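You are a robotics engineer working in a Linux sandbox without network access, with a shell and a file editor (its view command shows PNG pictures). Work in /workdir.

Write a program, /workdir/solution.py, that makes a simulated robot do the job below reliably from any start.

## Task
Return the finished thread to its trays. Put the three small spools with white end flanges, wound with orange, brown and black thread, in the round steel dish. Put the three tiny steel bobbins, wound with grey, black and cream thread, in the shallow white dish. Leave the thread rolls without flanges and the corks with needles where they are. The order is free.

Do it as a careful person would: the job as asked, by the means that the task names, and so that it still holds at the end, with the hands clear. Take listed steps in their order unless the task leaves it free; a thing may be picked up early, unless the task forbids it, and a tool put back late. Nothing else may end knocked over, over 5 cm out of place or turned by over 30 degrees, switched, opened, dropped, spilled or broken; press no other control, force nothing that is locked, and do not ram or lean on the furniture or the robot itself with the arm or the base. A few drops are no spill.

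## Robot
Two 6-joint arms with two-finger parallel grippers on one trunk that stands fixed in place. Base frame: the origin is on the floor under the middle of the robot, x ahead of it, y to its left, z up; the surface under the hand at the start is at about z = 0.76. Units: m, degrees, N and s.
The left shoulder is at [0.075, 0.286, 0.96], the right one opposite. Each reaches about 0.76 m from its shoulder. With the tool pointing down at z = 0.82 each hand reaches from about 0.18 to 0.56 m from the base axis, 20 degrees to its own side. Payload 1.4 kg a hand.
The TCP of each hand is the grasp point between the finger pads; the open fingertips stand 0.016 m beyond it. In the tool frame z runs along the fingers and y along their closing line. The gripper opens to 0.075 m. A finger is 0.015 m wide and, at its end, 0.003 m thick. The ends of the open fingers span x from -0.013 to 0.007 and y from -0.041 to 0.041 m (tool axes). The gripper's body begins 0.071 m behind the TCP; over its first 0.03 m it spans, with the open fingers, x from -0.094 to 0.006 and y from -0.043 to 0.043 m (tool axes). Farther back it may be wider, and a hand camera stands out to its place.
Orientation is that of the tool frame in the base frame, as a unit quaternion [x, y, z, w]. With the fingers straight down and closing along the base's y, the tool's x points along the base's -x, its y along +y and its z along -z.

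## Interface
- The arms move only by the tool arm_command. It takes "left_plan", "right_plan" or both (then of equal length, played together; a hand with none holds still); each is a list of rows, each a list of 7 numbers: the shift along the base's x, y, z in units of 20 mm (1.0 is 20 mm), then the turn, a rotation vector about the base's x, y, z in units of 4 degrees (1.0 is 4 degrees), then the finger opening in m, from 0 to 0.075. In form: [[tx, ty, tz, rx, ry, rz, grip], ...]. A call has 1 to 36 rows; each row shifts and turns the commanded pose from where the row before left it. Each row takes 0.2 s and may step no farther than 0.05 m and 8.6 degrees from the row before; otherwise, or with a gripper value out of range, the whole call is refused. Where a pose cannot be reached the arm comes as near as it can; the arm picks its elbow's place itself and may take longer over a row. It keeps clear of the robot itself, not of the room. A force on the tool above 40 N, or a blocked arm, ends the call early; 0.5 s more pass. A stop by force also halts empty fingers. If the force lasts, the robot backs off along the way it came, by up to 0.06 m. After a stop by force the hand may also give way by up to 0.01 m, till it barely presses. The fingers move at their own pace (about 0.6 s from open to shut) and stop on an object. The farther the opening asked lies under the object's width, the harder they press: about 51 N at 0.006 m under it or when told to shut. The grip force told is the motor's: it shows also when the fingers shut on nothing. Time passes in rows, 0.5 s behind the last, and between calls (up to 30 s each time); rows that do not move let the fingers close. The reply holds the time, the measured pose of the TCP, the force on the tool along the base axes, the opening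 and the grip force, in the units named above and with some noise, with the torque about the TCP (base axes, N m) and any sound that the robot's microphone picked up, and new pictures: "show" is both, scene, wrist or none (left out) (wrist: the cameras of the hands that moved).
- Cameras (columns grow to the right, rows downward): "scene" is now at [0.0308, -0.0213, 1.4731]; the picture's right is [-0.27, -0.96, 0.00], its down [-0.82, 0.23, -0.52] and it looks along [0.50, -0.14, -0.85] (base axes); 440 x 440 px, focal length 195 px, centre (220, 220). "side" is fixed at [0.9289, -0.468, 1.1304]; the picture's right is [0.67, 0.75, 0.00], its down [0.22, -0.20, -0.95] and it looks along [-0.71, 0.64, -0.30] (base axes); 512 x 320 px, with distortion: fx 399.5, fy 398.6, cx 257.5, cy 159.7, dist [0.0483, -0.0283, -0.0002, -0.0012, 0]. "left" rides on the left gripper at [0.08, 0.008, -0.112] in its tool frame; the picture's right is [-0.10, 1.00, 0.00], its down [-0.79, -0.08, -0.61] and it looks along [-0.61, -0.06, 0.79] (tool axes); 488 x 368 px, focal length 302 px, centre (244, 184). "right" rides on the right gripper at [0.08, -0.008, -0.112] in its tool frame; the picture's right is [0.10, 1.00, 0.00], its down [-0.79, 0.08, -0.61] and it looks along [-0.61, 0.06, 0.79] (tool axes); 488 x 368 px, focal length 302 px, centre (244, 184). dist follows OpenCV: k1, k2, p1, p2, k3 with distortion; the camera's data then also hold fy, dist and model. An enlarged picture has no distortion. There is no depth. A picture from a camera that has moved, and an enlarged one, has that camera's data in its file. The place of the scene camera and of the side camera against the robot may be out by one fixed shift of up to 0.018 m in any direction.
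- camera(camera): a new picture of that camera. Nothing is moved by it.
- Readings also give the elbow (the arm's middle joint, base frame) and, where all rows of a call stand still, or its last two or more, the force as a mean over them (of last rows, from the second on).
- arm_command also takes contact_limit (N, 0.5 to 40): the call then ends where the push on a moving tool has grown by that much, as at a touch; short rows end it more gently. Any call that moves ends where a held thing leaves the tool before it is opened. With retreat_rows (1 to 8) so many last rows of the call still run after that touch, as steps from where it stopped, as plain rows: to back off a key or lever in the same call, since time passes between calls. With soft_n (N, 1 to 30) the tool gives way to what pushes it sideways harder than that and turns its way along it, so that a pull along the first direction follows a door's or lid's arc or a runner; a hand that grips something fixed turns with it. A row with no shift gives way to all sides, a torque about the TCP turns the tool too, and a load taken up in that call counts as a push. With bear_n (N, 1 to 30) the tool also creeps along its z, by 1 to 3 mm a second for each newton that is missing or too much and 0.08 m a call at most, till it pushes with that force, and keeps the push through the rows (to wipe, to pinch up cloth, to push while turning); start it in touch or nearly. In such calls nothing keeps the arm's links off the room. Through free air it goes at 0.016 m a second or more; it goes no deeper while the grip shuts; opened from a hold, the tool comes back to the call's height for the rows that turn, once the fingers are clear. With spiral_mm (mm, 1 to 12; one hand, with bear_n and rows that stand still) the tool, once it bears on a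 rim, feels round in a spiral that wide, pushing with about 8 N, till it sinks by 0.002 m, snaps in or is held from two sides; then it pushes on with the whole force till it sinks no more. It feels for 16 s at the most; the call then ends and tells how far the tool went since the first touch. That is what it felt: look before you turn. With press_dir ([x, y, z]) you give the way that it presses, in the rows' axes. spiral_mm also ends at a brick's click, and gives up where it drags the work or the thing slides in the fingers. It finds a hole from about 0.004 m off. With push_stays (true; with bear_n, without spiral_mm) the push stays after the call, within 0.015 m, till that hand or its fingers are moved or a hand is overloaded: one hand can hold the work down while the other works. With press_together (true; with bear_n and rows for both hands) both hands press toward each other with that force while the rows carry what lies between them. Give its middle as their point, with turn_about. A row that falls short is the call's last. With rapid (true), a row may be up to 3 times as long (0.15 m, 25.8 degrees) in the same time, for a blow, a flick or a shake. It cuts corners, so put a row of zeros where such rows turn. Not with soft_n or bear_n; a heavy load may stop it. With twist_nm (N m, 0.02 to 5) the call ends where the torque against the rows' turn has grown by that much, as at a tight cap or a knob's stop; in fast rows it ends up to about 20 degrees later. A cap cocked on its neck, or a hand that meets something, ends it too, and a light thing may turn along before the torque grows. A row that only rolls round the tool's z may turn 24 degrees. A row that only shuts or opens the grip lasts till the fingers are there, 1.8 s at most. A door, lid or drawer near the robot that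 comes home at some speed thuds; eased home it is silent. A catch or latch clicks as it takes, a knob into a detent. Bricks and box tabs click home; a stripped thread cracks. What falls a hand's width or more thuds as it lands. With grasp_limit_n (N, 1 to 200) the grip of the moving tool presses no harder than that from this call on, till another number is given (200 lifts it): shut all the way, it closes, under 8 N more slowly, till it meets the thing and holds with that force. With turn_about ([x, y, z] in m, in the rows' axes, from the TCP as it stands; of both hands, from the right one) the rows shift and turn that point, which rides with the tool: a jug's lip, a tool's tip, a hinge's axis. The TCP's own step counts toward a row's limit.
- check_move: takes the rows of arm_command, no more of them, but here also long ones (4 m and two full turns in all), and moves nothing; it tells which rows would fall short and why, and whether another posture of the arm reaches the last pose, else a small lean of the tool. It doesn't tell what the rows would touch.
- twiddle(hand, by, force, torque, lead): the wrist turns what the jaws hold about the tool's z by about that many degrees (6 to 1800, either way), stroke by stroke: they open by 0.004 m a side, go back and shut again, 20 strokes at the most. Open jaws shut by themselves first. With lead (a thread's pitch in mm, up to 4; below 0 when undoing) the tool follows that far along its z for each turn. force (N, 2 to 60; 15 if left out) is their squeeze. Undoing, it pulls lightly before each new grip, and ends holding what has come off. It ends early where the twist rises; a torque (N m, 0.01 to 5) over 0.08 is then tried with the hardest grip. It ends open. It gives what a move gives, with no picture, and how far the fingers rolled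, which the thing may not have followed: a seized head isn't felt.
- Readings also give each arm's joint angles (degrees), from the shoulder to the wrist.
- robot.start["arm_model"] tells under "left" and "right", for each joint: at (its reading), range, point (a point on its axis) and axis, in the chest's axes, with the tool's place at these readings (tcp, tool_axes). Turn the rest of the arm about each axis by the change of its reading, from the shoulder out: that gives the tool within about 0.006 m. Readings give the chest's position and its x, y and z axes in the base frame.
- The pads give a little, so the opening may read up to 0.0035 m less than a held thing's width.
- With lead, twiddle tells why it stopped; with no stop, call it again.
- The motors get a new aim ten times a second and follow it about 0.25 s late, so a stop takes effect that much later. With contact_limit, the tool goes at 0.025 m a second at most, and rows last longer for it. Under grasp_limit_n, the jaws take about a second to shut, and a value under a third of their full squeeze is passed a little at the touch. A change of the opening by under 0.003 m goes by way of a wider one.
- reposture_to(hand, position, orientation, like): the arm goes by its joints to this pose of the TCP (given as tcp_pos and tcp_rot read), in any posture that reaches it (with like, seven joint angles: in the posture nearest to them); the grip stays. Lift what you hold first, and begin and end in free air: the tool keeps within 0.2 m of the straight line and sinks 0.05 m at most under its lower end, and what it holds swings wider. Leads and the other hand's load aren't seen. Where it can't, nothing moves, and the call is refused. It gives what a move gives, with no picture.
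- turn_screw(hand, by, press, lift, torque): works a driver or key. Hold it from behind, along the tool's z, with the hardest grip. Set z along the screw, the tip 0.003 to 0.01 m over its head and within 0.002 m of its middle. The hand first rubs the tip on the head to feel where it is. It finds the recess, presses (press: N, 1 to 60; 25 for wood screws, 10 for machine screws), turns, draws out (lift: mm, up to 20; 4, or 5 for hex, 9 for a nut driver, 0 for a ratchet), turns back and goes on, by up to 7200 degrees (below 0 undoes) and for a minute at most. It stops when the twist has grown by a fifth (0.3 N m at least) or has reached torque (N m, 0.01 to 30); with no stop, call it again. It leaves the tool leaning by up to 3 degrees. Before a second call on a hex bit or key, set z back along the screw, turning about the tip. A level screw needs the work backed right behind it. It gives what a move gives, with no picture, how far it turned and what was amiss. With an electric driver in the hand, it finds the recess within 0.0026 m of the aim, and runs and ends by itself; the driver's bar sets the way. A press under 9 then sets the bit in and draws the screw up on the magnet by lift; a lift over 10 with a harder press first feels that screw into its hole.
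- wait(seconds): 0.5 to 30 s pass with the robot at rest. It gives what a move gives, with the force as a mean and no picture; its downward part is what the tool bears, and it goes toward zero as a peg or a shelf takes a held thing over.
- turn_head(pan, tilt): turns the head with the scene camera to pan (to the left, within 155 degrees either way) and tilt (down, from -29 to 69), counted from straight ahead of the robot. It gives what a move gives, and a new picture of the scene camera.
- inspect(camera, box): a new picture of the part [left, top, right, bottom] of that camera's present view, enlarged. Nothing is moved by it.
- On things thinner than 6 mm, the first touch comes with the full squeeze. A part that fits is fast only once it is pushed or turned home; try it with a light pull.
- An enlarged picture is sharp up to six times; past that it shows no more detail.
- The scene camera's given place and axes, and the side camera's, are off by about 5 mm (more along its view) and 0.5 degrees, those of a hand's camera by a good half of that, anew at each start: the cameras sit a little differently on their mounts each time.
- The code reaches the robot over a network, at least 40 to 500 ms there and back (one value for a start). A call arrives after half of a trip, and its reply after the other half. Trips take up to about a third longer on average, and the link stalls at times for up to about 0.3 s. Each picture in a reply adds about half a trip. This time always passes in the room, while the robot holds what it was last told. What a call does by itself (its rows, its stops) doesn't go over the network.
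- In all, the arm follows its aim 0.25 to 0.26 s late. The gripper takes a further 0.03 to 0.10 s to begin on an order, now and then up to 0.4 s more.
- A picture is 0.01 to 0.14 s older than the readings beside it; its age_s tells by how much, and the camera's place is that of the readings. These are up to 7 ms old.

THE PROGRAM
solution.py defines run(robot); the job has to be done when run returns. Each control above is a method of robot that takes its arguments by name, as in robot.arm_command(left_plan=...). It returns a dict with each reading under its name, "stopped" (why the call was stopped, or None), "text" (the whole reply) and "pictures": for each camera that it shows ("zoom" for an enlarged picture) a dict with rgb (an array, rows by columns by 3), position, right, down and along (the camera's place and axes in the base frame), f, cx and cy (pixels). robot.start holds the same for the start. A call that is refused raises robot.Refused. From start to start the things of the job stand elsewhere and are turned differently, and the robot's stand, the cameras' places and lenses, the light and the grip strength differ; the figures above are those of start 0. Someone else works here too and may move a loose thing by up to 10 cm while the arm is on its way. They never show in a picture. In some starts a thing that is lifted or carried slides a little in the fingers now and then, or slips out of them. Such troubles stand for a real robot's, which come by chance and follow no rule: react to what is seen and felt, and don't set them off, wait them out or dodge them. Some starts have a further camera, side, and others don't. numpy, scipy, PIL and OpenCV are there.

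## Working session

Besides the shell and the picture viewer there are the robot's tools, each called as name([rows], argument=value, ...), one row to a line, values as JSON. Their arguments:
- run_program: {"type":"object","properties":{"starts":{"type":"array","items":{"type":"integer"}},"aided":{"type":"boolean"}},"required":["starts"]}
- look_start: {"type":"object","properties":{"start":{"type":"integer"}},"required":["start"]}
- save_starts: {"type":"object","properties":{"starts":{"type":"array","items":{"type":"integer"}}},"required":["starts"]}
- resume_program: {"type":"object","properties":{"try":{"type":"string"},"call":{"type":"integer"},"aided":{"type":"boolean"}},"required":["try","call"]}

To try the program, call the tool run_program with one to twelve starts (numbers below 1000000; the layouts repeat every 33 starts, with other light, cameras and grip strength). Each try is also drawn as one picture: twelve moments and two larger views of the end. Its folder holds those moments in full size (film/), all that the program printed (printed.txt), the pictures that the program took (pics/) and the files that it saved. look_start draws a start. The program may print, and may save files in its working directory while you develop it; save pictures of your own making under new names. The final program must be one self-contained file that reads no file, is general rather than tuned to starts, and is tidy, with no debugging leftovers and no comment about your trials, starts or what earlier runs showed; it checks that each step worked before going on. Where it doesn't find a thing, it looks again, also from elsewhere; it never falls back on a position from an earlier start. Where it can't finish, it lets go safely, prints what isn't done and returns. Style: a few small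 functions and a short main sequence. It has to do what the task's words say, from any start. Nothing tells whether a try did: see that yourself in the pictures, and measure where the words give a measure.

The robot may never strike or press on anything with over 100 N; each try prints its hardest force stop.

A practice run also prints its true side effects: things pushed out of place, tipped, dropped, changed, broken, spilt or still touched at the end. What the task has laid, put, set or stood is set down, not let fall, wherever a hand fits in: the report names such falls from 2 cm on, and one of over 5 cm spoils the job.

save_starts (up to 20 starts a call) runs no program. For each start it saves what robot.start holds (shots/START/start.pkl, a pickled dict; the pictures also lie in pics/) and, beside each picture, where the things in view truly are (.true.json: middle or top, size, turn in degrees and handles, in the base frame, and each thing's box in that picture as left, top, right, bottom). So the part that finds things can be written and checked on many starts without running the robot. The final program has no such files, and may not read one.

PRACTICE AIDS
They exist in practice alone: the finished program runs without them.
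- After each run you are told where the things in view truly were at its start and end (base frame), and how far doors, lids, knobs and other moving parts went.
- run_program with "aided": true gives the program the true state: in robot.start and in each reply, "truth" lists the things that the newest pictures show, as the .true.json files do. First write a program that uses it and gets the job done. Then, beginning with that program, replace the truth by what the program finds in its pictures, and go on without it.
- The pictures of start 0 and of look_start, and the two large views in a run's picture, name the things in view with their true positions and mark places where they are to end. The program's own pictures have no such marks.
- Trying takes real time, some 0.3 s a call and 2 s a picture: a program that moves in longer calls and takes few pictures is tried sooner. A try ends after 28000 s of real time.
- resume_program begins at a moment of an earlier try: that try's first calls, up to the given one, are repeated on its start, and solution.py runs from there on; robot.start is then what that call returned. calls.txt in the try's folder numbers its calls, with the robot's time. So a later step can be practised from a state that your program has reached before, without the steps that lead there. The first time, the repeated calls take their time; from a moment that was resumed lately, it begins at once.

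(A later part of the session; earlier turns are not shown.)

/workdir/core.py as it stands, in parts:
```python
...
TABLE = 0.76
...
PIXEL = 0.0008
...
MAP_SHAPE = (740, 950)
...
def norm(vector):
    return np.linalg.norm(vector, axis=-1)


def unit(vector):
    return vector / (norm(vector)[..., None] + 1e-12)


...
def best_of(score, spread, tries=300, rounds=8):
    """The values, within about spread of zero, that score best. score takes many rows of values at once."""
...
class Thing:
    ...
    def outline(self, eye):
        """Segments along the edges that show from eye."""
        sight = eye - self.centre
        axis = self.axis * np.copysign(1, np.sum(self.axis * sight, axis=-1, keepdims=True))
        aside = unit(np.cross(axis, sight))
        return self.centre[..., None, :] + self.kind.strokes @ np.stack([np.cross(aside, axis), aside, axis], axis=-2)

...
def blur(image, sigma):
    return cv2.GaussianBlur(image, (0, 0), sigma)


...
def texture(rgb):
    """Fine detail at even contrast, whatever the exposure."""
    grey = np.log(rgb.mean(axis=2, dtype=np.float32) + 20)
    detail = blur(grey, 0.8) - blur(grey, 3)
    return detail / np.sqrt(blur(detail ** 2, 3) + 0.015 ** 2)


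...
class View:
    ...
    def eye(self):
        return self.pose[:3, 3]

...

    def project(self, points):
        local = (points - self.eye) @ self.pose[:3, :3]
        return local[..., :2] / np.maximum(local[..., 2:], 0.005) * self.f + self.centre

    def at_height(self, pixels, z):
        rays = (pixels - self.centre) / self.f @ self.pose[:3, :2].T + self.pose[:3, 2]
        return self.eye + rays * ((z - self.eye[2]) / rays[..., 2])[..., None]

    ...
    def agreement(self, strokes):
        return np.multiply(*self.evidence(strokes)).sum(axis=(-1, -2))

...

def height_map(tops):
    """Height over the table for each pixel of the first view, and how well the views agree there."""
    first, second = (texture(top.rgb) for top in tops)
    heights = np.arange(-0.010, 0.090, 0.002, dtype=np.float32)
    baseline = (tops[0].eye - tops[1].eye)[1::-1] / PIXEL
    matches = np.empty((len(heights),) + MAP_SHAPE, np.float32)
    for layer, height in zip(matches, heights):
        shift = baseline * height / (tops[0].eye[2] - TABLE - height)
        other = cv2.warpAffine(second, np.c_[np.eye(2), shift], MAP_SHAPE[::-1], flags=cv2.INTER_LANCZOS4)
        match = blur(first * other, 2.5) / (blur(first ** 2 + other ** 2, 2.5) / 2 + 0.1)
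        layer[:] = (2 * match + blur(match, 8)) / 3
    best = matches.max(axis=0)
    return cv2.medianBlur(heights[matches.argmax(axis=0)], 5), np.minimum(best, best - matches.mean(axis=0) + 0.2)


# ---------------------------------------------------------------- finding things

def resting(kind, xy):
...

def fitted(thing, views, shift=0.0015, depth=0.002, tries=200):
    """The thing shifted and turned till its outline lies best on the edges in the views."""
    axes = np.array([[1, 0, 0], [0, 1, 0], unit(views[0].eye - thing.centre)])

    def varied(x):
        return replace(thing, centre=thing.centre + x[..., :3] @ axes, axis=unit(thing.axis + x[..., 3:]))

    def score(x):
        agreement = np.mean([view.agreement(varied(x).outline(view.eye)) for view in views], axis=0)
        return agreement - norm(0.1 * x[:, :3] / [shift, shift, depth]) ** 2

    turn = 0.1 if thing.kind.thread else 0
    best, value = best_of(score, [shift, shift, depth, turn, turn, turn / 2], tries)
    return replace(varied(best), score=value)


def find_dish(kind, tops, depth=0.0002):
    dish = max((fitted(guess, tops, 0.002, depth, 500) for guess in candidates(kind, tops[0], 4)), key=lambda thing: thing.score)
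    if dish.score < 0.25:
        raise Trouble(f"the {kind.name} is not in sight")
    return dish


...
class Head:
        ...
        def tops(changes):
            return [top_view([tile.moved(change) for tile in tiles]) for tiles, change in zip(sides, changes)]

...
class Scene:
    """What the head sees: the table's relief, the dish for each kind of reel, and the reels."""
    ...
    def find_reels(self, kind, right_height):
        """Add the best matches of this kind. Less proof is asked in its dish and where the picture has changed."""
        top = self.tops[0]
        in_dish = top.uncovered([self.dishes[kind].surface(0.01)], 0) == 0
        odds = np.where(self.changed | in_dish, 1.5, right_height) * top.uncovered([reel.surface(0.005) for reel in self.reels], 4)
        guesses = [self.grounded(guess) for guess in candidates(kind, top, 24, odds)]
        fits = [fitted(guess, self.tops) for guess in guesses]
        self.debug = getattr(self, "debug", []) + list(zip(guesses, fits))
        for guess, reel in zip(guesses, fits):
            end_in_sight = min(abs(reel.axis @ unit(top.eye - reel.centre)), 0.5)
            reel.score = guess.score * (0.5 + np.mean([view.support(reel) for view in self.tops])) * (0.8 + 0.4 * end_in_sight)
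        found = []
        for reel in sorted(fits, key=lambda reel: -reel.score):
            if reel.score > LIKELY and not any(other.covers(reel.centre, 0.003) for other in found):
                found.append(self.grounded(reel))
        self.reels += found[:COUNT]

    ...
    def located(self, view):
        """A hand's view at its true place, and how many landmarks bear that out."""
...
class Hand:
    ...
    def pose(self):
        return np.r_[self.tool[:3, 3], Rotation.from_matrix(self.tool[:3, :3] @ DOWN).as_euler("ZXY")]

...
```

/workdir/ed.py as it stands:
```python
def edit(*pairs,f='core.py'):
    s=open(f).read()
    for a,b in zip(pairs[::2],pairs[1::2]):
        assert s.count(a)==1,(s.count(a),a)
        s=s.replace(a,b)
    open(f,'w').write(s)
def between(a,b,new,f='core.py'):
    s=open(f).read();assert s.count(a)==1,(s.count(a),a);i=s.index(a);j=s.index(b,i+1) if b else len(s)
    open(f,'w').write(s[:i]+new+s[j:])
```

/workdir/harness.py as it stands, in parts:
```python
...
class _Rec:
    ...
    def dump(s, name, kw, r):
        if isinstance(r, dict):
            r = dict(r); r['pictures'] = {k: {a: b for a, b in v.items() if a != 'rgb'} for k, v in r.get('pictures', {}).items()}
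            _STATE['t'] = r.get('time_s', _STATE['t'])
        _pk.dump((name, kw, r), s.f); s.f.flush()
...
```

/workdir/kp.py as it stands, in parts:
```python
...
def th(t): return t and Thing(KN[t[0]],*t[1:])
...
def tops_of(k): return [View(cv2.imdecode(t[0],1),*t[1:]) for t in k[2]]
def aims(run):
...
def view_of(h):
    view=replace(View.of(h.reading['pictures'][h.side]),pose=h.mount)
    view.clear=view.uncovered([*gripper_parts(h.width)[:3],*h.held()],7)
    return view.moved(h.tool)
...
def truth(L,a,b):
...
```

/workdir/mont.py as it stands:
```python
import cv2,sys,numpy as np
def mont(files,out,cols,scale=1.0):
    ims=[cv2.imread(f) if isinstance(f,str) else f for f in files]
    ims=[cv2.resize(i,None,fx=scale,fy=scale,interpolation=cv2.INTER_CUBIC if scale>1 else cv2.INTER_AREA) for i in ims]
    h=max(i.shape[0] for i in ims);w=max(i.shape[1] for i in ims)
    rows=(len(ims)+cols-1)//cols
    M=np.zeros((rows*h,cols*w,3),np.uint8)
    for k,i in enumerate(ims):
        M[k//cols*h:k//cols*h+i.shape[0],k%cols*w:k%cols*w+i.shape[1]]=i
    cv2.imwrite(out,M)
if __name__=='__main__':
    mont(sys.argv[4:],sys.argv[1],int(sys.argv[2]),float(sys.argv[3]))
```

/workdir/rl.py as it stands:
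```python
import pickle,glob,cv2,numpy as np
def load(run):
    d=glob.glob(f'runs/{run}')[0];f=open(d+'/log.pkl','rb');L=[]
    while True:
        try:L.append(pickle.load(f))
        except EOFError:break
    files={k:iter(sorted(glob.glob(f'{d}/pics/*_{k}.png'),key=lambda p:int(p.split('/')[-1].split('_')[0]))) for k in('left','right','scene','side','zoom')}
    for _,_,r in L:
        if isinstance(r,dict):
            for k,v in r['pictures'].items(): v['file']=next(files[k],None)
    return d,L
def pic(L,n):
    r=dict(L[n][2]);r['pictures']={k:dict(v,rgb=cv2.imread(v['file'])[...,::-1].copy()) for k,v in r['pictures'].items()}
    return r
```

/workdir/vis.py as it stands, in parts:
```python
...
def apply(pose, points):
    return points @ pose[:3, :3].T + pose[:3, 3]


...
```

```bash
cd /workdir && python - <<'E'
from ed import *
edit('''    def project(self, points):''','''    def shrunk(self, factor):
        rgb, clear = (cv2.resize(image, None, fx=1 / factor, fy=1 / factor, interpolation=cv2.INTER_AREA)
                      for image in (self.rgb, self.clear))
        return View(rgb, self.pose, self.f / factor, self.centre / factor, clear)

    def project(self, points):''')
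between('def fitted(','def find_dish(','''def fitted(thing, views, shift, depth, turn, tries, rounds=8):
    """The thing shifted and turned, by about these amounts, till its outline lies best on the edges in the views."""
    axes = np.array([[1, 0, 0], [0, 1, 0], unit(views[0].eye - thing.centre)]) * [[shift], [shift], [depth]]

    def varied(x):
        return replace(thing, centre=thing.centre + x[..., :3] @ axes, axis=unit(thing.axis + turn * x[..., 3:] * [1, 1, 0.5]))

    def score(x):
        strokes = varied(x).outline(views[0].eye)
        return np.mean([view.agreement(varied(x).outline(view.eye)) for view in views], axis=0) - 0.01 * norm(x) ** 2

    best, value = best_of(score, np.ones(6), tries, rounds)
    return replace(varied(best), score=value)


'''.replace("        strokes = varied(x).outline(views[0].eye)\n",""))
edit('fitted(guess, tops, 0.002, depth, 500)','fitted(guess, tops, 0.002, depth, 0, 500)','fitted(guess, self.tops)','fitted(guess, self.tops, 0.0015, 0.002, 0.1, 200)')
between('def height_map(','# ---------------------------------------------------------------- finding','''def height_map(tops):
    """Height over the table for each pixel of the first view, and how well the views agree there."""
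    first, second = (texture(top.rgb) for top in tops)
    levels = np.arange(-0.010, 0.090, 0.002)
    baseline = (tops[0].eye - tops[1].eye)[1::-1] / PIXEL
    heights, best, total = np.zeros((3,) + MAP_SHAPE, np.float32)
    for level in levels:
        shift = baseline * level / (tops[0].eye[2] - TABLE - level)
        other = cv2.warpAffine(second, np.c_[np.eye(2), shift], MAP_SHAPE[::-1], flags=cv2.INTER_LANCZOS4)
        match = blur(first * other, 2.5) / (blur(first ** 2 + other ** 2, 2.5) / 2 + 0.1)
        match = (2 * match + blur(match, 8)) / 3
        heights[match > best] = level
        best, total = np.maximum(best, match), total + match
    return cv2.medianBlur(heights, 5), np.minimum(best, best - total / len(levels) + 0.2)


''')
E
cat > t25.py <<'E'
"""Cache the prior and located view of every aim, with the truth."""
from kp import *
cv2.setNumThreads(1)
def light_scene(k):
    sc=Scene.__new__(Scene);sc.tops=tops=tops_of(k);hh,sc.trust=height_map(tops);sc.heights=hh.clip(0)*(sc.trust>.45)
    px=np.dstack(np.indices(MAP_SHAPE)[::-1])+.5;sc.points=tops[0].at_height(px,TABLE+sc.heights);sc.flat=tops[0].at_height(px,TABLE+.015)
    return sc
if __name__=='__main__':
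  for run in sys.argv[1:]:
    last=None;out=[];d,L=load(run)
    for n,k,h,t in aims(run):
        if k is not last: sc,last=light_scene(k),k
        v=view_of(h);sc.counts=None
        try: w=sc.located(v)[0].pose
        except Trouble: w=None
        T=[(x.kind.name,x.centre,x.axis) for x in truth(L,n,n)]
        ld=h.load and (h.load.kind.name,h.load.centre,h.load.axis)
        out.append(dict(run=run,n=n,img=cv2.imencode('.png',v.rgb)[1],pose=v.pose,f=v.f,c=v.centre,clear=np.uint8(v.clear),located=w,counts=sc.counts,hand=h.pose,mount=h.mount,width=h.width,side=h.side,thing=(t.kind.name,t.centre,t.axis),things=k[3],load=ld,truth=T))
    pickle.dump(out,open(f'runs/{run}/aims.pkl','wb'))
E
export OMP_NUM_THREADS=1; time (python t25.py 011_start{27,2,3,4,5,6} & python t25.py 011_start{9,10,11,12,13}; wait)
```

```text
real	2m21.890s
user	4m32.868s
sys	0m1.416s
```

```bash
cd /workdir && cat > t34.py <<'E'
from kp import *
from multiprocessing import Pool
cv2.setNumThreads(1)
def cached(pat='011_*'):
    for f in sorted(glob.glob(f'runs/{pat}/aims.pkl')):
        yield from pickle.load(open(f,'rb'))
def view(a,pose=None): return View(cv2.imdecode(a['img'],1),a['pose'] if pose is None else pose,a['f'],a['c'],np.float32(a['clear']))
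def err(a,v,seen):
    t=th(a['thing']);ld=th(a['load']);T=[th(x) for x in a['truth']]
    tool=v.pose@np.linalg.inv(a['mount']);p=tool[:3,:3]@ld.centre+tool[:3,3]
    R=Rotation.from_rotvec(np.cross(seen.axis,t.axis));est=R.apply(p-seen.centre)
    D=[x for x in T if x.kind==t.kind];B=[x for x in T if x.kind==ld.kind and x.centre[2]>.8]
    if not D or not B: return np.full(3,np.nan)
    return (est-(B[0].centre-D[0].centre))*1e3
def methods(a):
    t=th(a['thing']);v=view(a);o={}
    o['prior']=v,t
    sure=a['counts'] is not None and a['counts'][1]>=35
    w=view(a,a['located']) if sure else v
    o['land']=w,t
    o['old']=w,fitted(t,[w],*((0.003, 0.0005) if sure else (0.006, 0.004)),0,2000)
    P=[v,v.shrunk(2),v.shrunk(4)]
    o['ms3']=v,fitted(t,P,.01,.008,0,1500,10)
    f=fitted(t,P[1:]+[v.shrunk(8)],.01,.008,.04,1000,8)
    o['ms5']=v,fitted(t,P,.01,.008,.04,1500,12)
    o['two']=v,fitted(f,P[:2],.002,.003,.02,700,8)
    return a['run'][9:]+':%d'%a['n'],t.kind.name,{k:(err(a,*x),x[1].score) for k,x in o.items()}
if __name__=='__main__':
    with Pool(2) as p: R=p.map(methods,[a for a in cached() if a['load'] and a['thing'][0]!='table'],4)
    pickle.dump(R,open('v/r34.pkl','wb'))
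    for kind in('steel dish','white dish'):
        r=[x for x in R if x[1]==kind];print(kind,len(r))
        for m in r[0][2]:
            e=np.array([x[2][m][0] for x in r]);s=np.array([x[2][m][1] for x in r]);ok=~np.isnan(e[:,0]);e=e[ok]
            print('  %6s'%m,ok.sum(),'xy',np.percentile(norm(e[:,:2]),[50,90,100]),'z',np.percentile(e[:,2],[0,10,50,90,100]),'score',np.percentile(s*100,[0,5,20,50]))
E
export OMP_NUM_THREADS=1; time python t34.py
```

```text
steel dish 67
   prior 67 xy [2.5 6.1 9.7] z [-7.9 -3.5  0.2  4.1 11. ] score [0. 0. 0. 0.]
    land 67 xy [2.1 4.4 7.5] z [-8.4 -3.2  0.4  3.7 11. ] score [0. 0. 0. 0.]
     old 67 xy [ 1.8  4.3 10.6] z [-8.4 -1.8  0.9  3.7  9.8] score [19.4 33.8 39.2 50.3]
     ms3 67 xy [2.1 5.7 7.5] z [-5.5 -1.9  0.6  5.  15.6] score [27.6 38.8 43.4 53.3]
     ms5 67 xy [2.3 4.7 9. ] z [-4.1 -2.1  0.7  4.5 11.1] score [30.9 41.2 47.8 59.1]
     two 67 xy [ 2.7  5.1 27.7] z [-5.8 -1.7  1.   5.  20.9] score [32.1 45.9 50.2 60.8]
white dish 104
   prior 101 xy [ 5.2 19.7 21.2] z [-6.9 -3.5  5.3 15.2 19.4] score [0. 0. 0. 0.]
    land 101 xy [  4.3  20.1 542.9] z [ -6.9  -2.4   6.   16.  681. ] score [0. 0. 0. 0.]
     old 101 xy [  5.4  18.2 544.8] z [ -4.7  -1.9   2.3  16.3 681. ] score [ 1.2  8.  15.7 39.1]
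     ms3 101 xy [ 3.3  9.  35.7] z [-11.3  -5.2   0.2   3.1   9.8] score [ 9.8 21.8 47.6 64. ]
     ms5 101 xy [ 3.1  9.3 31.4] z [-8.3 -4.4  0.1  3.3 12.9] score [ 9.9 30.1 55.5 70.7]
     two 101 xy [ 2.7  9.5 36.1] z [-7.8 -4.4  0.   3.6 10.2] score [ 8.4 26.  62.  72.3]
real	3m2.023s
user	5m41.407s
sys	0m15.444s
```

```bash
cd /workdir && wc -l core.py harness.py && sed -n 1,420p core.py
```

```text
  931 core.py
   56 harness.py
  987 total
"""Put the flanged spools in the steel dish and the bobbins in the white dish.

Each round the head looks at the table from two sides, which gives a height map and the things on it.
One reel is then carried over; the hand finds its true place by matching its camera against that map.
"""
from contextlib import suppress
from dataclasses import dataclass, replace
from functools import cached_property

import cv2
import numpy as np
from scipy import ndimage
from scipy.optimize import least_squares
from scipy.spatial.transform import Rotation

TABLE = 0.76
UP = np.array([0.0, 0.0, 1.0])
DOWN = np.diag([-1.0, 1.0, -1.0])
COUNT = 3
ROUNDS = 22
TRIES = 5
DETOUR = 10
LIKELY, CERTAIN = 6.7, 9.5
OUTLOOKS = ((40, 58), (-40, 58), (55, 66))
PIXEL = 0.0008
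VOXEL = 0.002
MAP_CORNER = np.array([0.75, 0.38])
MAP_SHAPE = (740, 950)
WIGGLE = np.array([(-0.0017, 0.0022, -0.0065), (0, 1, 0.3)])
FULL, NEAR, FAR = (0, 360), (-90, 90), (70, 290)

# A finger in tool axes, y counted from its pad: its edge as the hand's camera sees it,
# and its cross sections as (z, x of its back, thickness).
FINGER_EDGE = np.array([(6, 15.5, -31.4), (6, 7.6, -12.9), (6, 2.3, 15.1),
                        (4.9, 0.4, 16), (-7.5, 0.4, 16), (-36.1, 0.4, -24.3)]) / 1000
FINGER_SECTIONS = np.array([(-62, -94, 22), (-47, -94, 22), (-32, -48, 16), (-13, -28, 8), (16, -7.5, 3)]) / 1000


class Trouble(Exception):
    """A step did not work."""


# ---------------------------------------------------------------- geometry

def frame(rotation=np.eye(3), position=(0, 0, 0)):
    pose = np.eye(4)
    pose[:3, :3], pose[:3, 3] = rotation, position
    return pose


def twist(values):
    """The frame for a rotation vector followed by a shift."""
    return frame(Rotation.from_rotvec(values[:3]).as_matrix(), values[3:])


def norm(vector):
    return np.linalg.norm(vector, axis=-1)


def unit(vector):
    return vector / (norm(vector)[..., None] + 1e-12)


def segments(line):
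    """The points of a line as pairs of segment ends."""
    return np.repeat(line, 2, axis=0)[1:-1]


def best_of(score, spread, tries=300, rounds=8):
    """The values, within about spread of zero, that score best. score takes many rows of values at once."""
    rng = np.random.default_rng(0)
    elite = np.zeros((1, len(spread)))
    for step in np.geomspace(1, 0.04, rounds):
        values = np.r_[elite, rng.choice(elite, tries) + step * rng.normal(0, spread, (tries, len(spread)))]
        scores = score(values)
        elite = values[np.argsort(-scores)[:tries // 25]]
    return elite[0], scores.max()


def attitude(pose):
    """The tool's axes for a pose (x, y, z, yaw, lean, pitch); with all angles zero the fingers point down."""
    return Rotation.from_euler("ZXY", pose[..., 3:]).as_matrix() @ DOWN


def carried(pose, points):
    """Where points given in tool axes are at a pose."""
    return pose[..., None, :3] + points @ np.swapaxes(attitude(pose), -1, -2)


def raised(pose, height):
    return pose + np.multiply.outer(height, np.eye(6)[2])


def backed(pose, distance):
    """The pose drawn upward along the finger pads."""
    upward = -attitude(pose * [1, 1, 1, 1, 1, 0])[..., 2]
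    return pose + distance * upward @ np.eye(3, 6)


# ---------------------------------------------------------------- the things

@dataclass(frozen=True)
class Kind:
    """A round thing. rings are its edges as (radius, place along the axis, arc in sight);
    a reel has the radius of its thread, a dish the (radius, height) of its floor."""
    name: str
    radius: float
    length: float
    rings: tuple
    thread: float = 0.0
    floor: tuple = ()

    @cached_property
    def strokes(self):
        lines = []
        for radius, place, arc in self.rings:
            turn = np.radians(np.linspace(*arc, 3 + int(np.ptp(arc) * radius ** 0.5 * 0.9)))
            lines.append(np.c_[radius * np.cos(turn), radius * np.sin(turn), np.full(len(turn), place)])
        for y in (-self.thread, self.thread) if self.thread else ():
            lines.append(np.linspace([0, y, -0.4 * self.length], [0, y, 0.3 * self.length], 2 + int(self.length / 0.004)))
        return np.concatenate([segments(line) for line in lines])


SPOOL = Kind("spool", 0.017, 0.0495, thread=0.0158, rings=(
    (0.0163, 0.0247, FULL), (0.0035, 0.0247, FULL), (0.0166, 0.0195, NEAR), (0.015, -0.020, NEAR), (0.0167, -0.0241, NEAR)))
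BOBBIN = Kind("bobbin", 0.0104, 0.011, thread=0.009, rings=(
    (0.0103, 0.0053, FULL), (0.0027, 0.0053, FULL), (0.0104, -0.005, NEAR)))
STEEL_DISH = Kind("steel dish", 0.075, 0.042, floor=(0.062, 0.014), rings=((0.0752, 0.020, FULL),))
WHITE_DISH = Kind("white dish", 0.055, 0.024, floor=(0.030, 0.0085), rings=((0.0545, 0.0115, FULL), (0.0305, -0.005, FAR)))
BARE_TABLE = Kind("table", 0.04, 0, floor=(0.04, 0), rings=())
HOME = {SPOOL: STEEL_DISH, BOBBIN: WHITE_DISH}


@dataclass(eq=False)
class Thing:
    kind: Kind
    centre: np.ndarray
    axis: np.ndarray
    score: float = 0.0

    def outline(self, eye):
        """Segments along the edges that show from eye."""
        sight = eye - self.centre
        axis = self.axis * np.copysign(1, np.sum(self.axis * sight, axis=-1, keepdims=True))
        aside = unit(np.cross(axis, sight))
        return self.centre[..., None, :] + self.kind.strokes @ np.stack([np.cross(aside, axis), aside, axis], axis=-2)

    def extent(self, direction):
        """How far the thing reaches from its centre in a direction."""
        along = np.abs(np.sum(self.axis * direction, axis=-1)).clip(0, 1)
        return along * self.kind.length / 2 + np.sqrt(1 - along ** 2) * self.kind.radius

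    def covers(self, points, margin):
        along = (points - self.centre) @ self.axis
        across = norm(points - self.centre - along[..., None] * self.axis)
        return (np.abs(along) < self.kind.length / 2 + margin) & (across < self.kind.radius + margin)

    def surface(self, step):
        """Points all over a reel, or over the inside of a dish."""
        radius, half = self.kind.radius, self.kind.length / 2
        profile = [(0, -half), (radius, -half), (radius, half), (0, half)]
        if self.kind.floor:
            floor = np.array(self.kind.floor) - [0, half]
            profile = [floor, (radius - 0.002, half), (radius, half)]
        rings = []
        for r, z in subdivided(np.array(profile), step):
            turn = np.linspace(0, 2 * np.pi, int(2 * np.pi * r / step) + 1, endpoint=False)
            rings.append(np.c_[np.full(len(turn), z), r * np.cos(turn), r * np.sin(turn)])
        return self.centre + np.concatenate(rings) @ [self.axis, *np.linalg.svd([self.axis])[2][1:]]


def subdivided(line, step):
    parts = [np.linspace(a, b, int(norm(b - a) / step) + 1, endpoint=False) for a, b in zip(line, line[1:])]
    return np.concatenate(parts + [line[-1:]])


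# ---------------------------------------------------------------- pictures

def blur(image, sigma):
    return cv2.GaussianBlur(image, (0, 0), sigma)


def sample(image, pixels):
    grid = np.float32(pixels - 0.5).reshape(-1, pixels.shape[-2], 2)
    return cv2.remap(image, grid, None, cv2.INTER_CUBIC).reshape(pixels.shape[:-1] + image.shape[2:])


def texture(rgb):
    """Fine detail at even contrast, whatever the exposure."""
    grey = np.log(rgb.mean(axis=2, dtype=np.float32) + 20)
    detail = blur(grey, 0.8) - blur(grey, 3)
    return detail / np.sqrt(blur(detail ** 2, 3) + 0.015 ** 2)


@dataclass
class View:
    rgb: np.ndarray
    pose: np.ndarray
    f: float
    centre: np.ndarray
    clear: np.ndarray = None

    @staticmethod
    def of(picture):
        axes = np.column_stack([picture["right"], picture["down"], picture["along"]])
        return View(picture["rgb"], frame(axes, picture["position"]), picture["f"], np.array([picture["cx"], picture["cy"]]))

    @property
    def eye(self):
        return self.pose[:3, 3]

    @cached_property
    def edges(self):
        """Sharp edges by their doubled angle, so that it does not matter which side is the lighter."""
        image = blur(np.log(np.float32(self.rgb) + 40), 0.6)
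        gx, gy = cv2.Scharr(image, -1, 1, 0) / 32, cv2.Scharr(image, -1, 0, 1) / 32
        power = (gx ** 2 + gy ** 2).mean(axis=2)
        field = np.dstack([(gy ** 2 - gx ** 2).mean(axis=2), (-2 * gx * gy).mean(axis=2)])
        field /= (power + blur(power, 2) + 0.015 ** 2)[..., None] / 2
        return field - blur(field, 5)

    def moved(self, change):
        return replace(self, pose=change @ self.pose)

    def shrunk(self, factor):
        rgb, clear = (cv2.resize(image, None, fx=1 / factor, fy=1 / factor, interpolation=cv2.INTER_AREA)
                      for image in (self.rgb, self.clear))
        return View(rgb, self.pose, self.f / factor, self.centre / factor, clear)

    def project(self, points):
        local = (points - self.eye) @ self.pose[:3, :3]
        return local[..., :2] / np.maximum(local[..., 2:], 0.005) * self.f + self.centre

    def at_height(self, pixels, z):
        rays = (pixels - self.centre) / self.f @ self.pose[:3, :2].T + self.pose[:3, 2]
        return self.eye + rays * ((z - self.eye[2]) / rays[..., 2])[..., None]

    def uncovered(self, bodies, margin):
        """Which pixels are more than margin away from the silhouettes of these sets of points."""
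        mask = np.ones(self.rgb.shape[:2], np.float32)
        for points in bodies:
            cv2.fillConvexPoly(mask, cv2.convexHull(np.int32(self.project(points))), 0)
        return cv2.erode(mask, np.ones((2 * margin + 1,) * 2))

    def drawn(self, strokes):
        """Where segments lie in the picture, and their doubled directions weighted by length."""
        ends = self.project(strokes)
        first, last = ends[..., 0::2, :], ends[..., 1::2, :]
        dx, dy = np.moveaxis(last - first, -1, 0)
        length = np.sqrt(dx * dx + dy * dy) + 1e-9
        weight = 1 / (length * length.sum(axis=-1, keepdims=True))
        return (first + last) / 2, np.stack([(dx * dx - dy * dy) * weight, 2 * dx * dy * weight], axis=-1)

    def evidence(self, strokes):
        """The edges under the segments, and the segments' directions weighted by how much of them is in clear sight."""
        pixels, directions = self.drawn(strokes)
        if self.clear is not None:
            directions *= sample(self.clear, pixels)[..., None]
            directions /= np.sqrt(norm(directions).sum(axis=-1) + 0.001)[..., None, None]
        return sample(self.edges, pixels), directions

    def agreement(self, strokes):
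        return np.multiply(*self.evidence(strokes)).sum(axis=(-1, -2))

    def support(self, thing):
        """How well a thing's outline agrees in the direction where it agrees least."""
        edges, directions = self.evidence(thing.outline(self.eye))
        weights = np.c_[directions, -directions].clip(0)
        return np.min(np.sum(edges * unit(directions), axis=1) @ weights / (weights.sum(axis=0) + 0.001))


def top_view(tiles):
    """Join pictures taken from one place into one that looks straight down on the table."""
    eye = tiles[0].eye
    top = View(None, frame([[0, -1, 0], [-1, 0, 0], [0, 0, -1]], eye),
               (eye[2] - TABLE) / PIXEL, (MAP_CORNER - eye[:2])[::-1] / PIXEL)
    corners = np.float32([[200, 200], [700, 200], [700, 600], [200, 600]])
    total = np.zeros(MAP_SHAPE + (4,), np.float32)
    for tile in tiles:
        seen = np.float32(tile.project(top.at_height(corners, TABLE)))
        warp = cv2.getPerspectiveTransform(seen - 0.5, corners - 0.5)
        fade = np.sqrt(np.outer(*map(np.hanning, tile.rgb.shape[:2])))[..., None]
        total += cv2.warpPerspective(np.float32(np.dstack([tile.rgb * fade, fade])), warp, MAP_SHAPE[::-1], flags=cv2.INTER_CUBIC)
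    top.rgb = np.uint8(np.clip(total[..., :3] / np.maximum(total[..., 3:], 0.001), 0, 255))
    return top


def height_map(tops):
    """Height over the table for each pixel of the first view, and how well the views agree there."""
    first, second = (texture(top.rgb) for top in tops)
    levels = np.arange(-0.010, 0.090, 0.002)
    baseline = (tops[0].eye - tops[1].eye)[1::-1] / PIXEL
    heights, best, total = np.zeros((3,) + MAP_SHAPE, np.float32)
    for level in levels:
        shift = baseline * level / (tops[0].eye[2] - TABLE - level)
        other = cv2.warpAffine(second, np.c_[np.eye(2), shift], MAP_SHAPE[::-1], flags=cv2.INTER_LANCZOS4)
        match = blur(first * other, 2.5) / (blur(first ** 2 + other ** 2, 2.5) / 2 + 0.1)
        match = (2 * match + blur(match, 8)) / 3
        heights[match > best] = level
        best, total = np.maximum(best, match), total + match
    return cv2.medianBlur(heights, 5), np.minimum(best, best - total / len(levels) + 0.2)


# ---------------------------------------------------------------- finding things

def resting(kind, xy):
    """The ways in which a thing can rest on the table at xy."""
    turns = np.radians(np.arange(0, 180, 7.5)) if kind.thread else []
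    lying = [Thing(kind, np.r_[xy, TABLE + kind.radius], np.array([np.cos(t), np.sin(t), 0])) for t in turns]
    return lying + [Thing(kind, np.r_[xy, TABLE + kind.length / 2], UP)]


def stencil(thing, view, pad):
    pixels, directions = view.drawn(thing.outline(view.eye))
    cols, rows = np.rint(pixels - view.project(thing.centre) + pad).astype(int).T
    image = np.zeros((2 * pad + 1, 2 * pad + 1, 2), np.float32)
    np.add.at(image, (rows, cols), directions)
    image = blur(image, 1)
    return image / np.linalg.norm(image)


def candidates(kind, top, count, allowed=np.ones(MAP_SHAPE), block=190):
    """The places in a top view that look most like the outline of this kind."""
    pad = int((kind.radius + kind.length / 2) / PIXEL) + 12
    edges = np.pad(top.edges, ((pad, pad), (pad, pad), (0, 0)))
    found = []
    for row in range(0, MAP_SHAPE[0], block):
        for col in range(0, MAP_SHAPE[1], block):
            window = edges[row:row + block + 2 * pad, col:col + block + 2 * pad]
            poses = resting(kind, top.at_height(np.array([col, row]) + block / 2, TABLE)[:2])
            scores = np.array([cv2.matchTemplate(window, stencil(pose, top, pad), cv2.TM_CCORR) for pose in poses])
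            best = scores.max(axis=0) * allowed[row:row + block, col:col + block]
            for r, c in np.argwhere((best == ndimage.maximum_filter(best, 11)) & (best > 0)):
                pose = poses[scores[:, r, c].argmax()]
                centre = top.at_height(np.array([col + c, row + r]) + 0.5, pose.centre[2])
                found.append(replace(pose, centre=centre, score=best[r, c]))
    return sorted(found, key=lambda thing: -thing.score)[:count]


def fitted(thing, views, shift, depth, turn, tries, rounds=8):
    """The thing shifted and turned, by about these amounts, till its outline lies best on the edges in the views."""
    axes = np.array([[1, 0, 0], [0, 1, 0], unit(views[0].eye - thing.centre)]) * [[shift], [shift], [depth]]

    def varied(x):
        return replace(thing, centre=thing.centre + x[..., :3] @ axes, axis=unit(thing.axis + turn * x[..., 3:] * [1, 1, 0.5]))

    def score(x):
        return np.mean([view.agreement(varied(x).outline(view.eye)) for view in views], axis=0) - 0.01 * norm(x) ** 2

    best, value = best_of(score, np.ones(6), tries, rounds)
    return replace(varied(best), score=value)


def find_dish(kind, tops, depth=0.0002):
    dish = max((fitted(guess, tops, 0.002, depth, 0, 500) for guess in candidates(kind, tops[0], 4)), key=lambda thing: thing.score)
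    if dish.score < 0.25:
        raise Trouble(f"the {kind.name} is not in sight")
    return dish


def align_pair(tops, pans):
    """Corrections for both head poses, from the error of the mount that makes matching rays meet."""
    sift = cv2.SIFT_create(3000)
    images = [np.uint8(np.clip(128 + 50 * texture(top.rgb), 0, 255)) for top in tops]
    (keys_a, looks_a), (keys_b, looks_b) = (sift.detectAndCompute(image, None) for image in images)
    good = [m for m, other in cv2.BFMatcher().knnMatch(looks_a, looks_b, 2) if m.distance < 0.7 * other.distance]
    if len(good) < 20:
        raise Trouble("the head's two views do not match")
    pixels = np.array([(keys_a[m.queryIdx].pt, keys_b[m.trainIdx].pt) for m in good]) + 0.5
    pixels = pixels[norm(pixels[:, 0] - pixels[:, 1]) < 80]
    heads = [twist([0, 0, np.radians(pan), *top.eye]) for top, pan in zip(tops, pans)]

    def corrections(mount):
        return [head @ twist([*mount[:2], 0, *mount[2:], 0]) @ np.linalg.inv(head) for head in heads]

    def misses(mount):
        a, b = (tops[i].moved(change).at_height(pixels[:, i], TABLE) for i, change in enumerate(corrections(mount)))
        gap = (a - b) / PIXEL
        return np.r_[gap[:, 0], np.median(gap[:, 1]), mount / 0.05]

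    mount = np.zeros(4)
    for loss in ("soft_l1", "cauchy"):
        mount = least_squares(misses, mount, loss=loss, f_scale=0.5, x_scale=0.01).x
    return corrections(mount)


def level_pair(tops):
    """Corrections that give the white dish its known size and stand it on the table."""
    centres = [find_dish(WHITE_DISH, [top], depth=0.02).centre for top in tops]
    z = np.mean(centres, axis=0)[2]
    sideways = [top.at_height(top.project(centre), z)[1] for top, centre in zip(tops, centres)]
    return [frame(position=[0, np.mean(sideways) - y, TABLE + WHITE_DISH.length / 2 - z]) for y in sideways]


class Head:
    def __init__(self, robot):
        self.robot, self.corrections, self.earliest = robot, {}, {}

    def tiles(self, pan, tilt):
        """Enlarged pictures that cover the table in front of the robot."""
        whole = View.of(self.robot.turn_head(pan=pan, tilt=tilt)["pictures"]["scene"])
        size, side = len(whole.rgb), int(whole.f * 0.48)
        spots = whole.project(np.mgrid[0.2:0.73:20j, -0.33:0.35:25j, TABLE:TABLE:1j].reshape(3, -1).T).clip(0, size)
        cells, counts = np.unique((spots - spots.min(axis=0)) // (0.88 * side), axis=0, return_counts=True)
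        corners = (spots.min(axis=0) + (0.88 * cells[counts > 3] - 0.06) * side).clip(0, size - side).astype(int).tolist()
        replies = [self.robot.inspect(camera="scene", box=[x, y, x + side, y + side]) for x, y in corners]
        return [View.of(reply["pictures"]["zoom"]) for reply in replies]

    def survey(self, pan, tilt):
        sides = self.tiles(pan, tilt), self.tiles(-pan, tilt)

        def tops(changes):
            return [top_view([tile.moved(change) for tile in tiles]) for tiles, change in zip(sides, changes)]

        if (pan, tilt) not in self.corrections:
            aligned = align_pair(tops([frame(), frame()]), (pan, -pan))
            self.corrections[pan, tilt] = np.matmul(level_pair(tops(aligned)), aligned)
        views = tops(self.corrections[pan, tilt])
        return Scene(views, self.earliest.setdefault((pan, tilt), views[0]))
```

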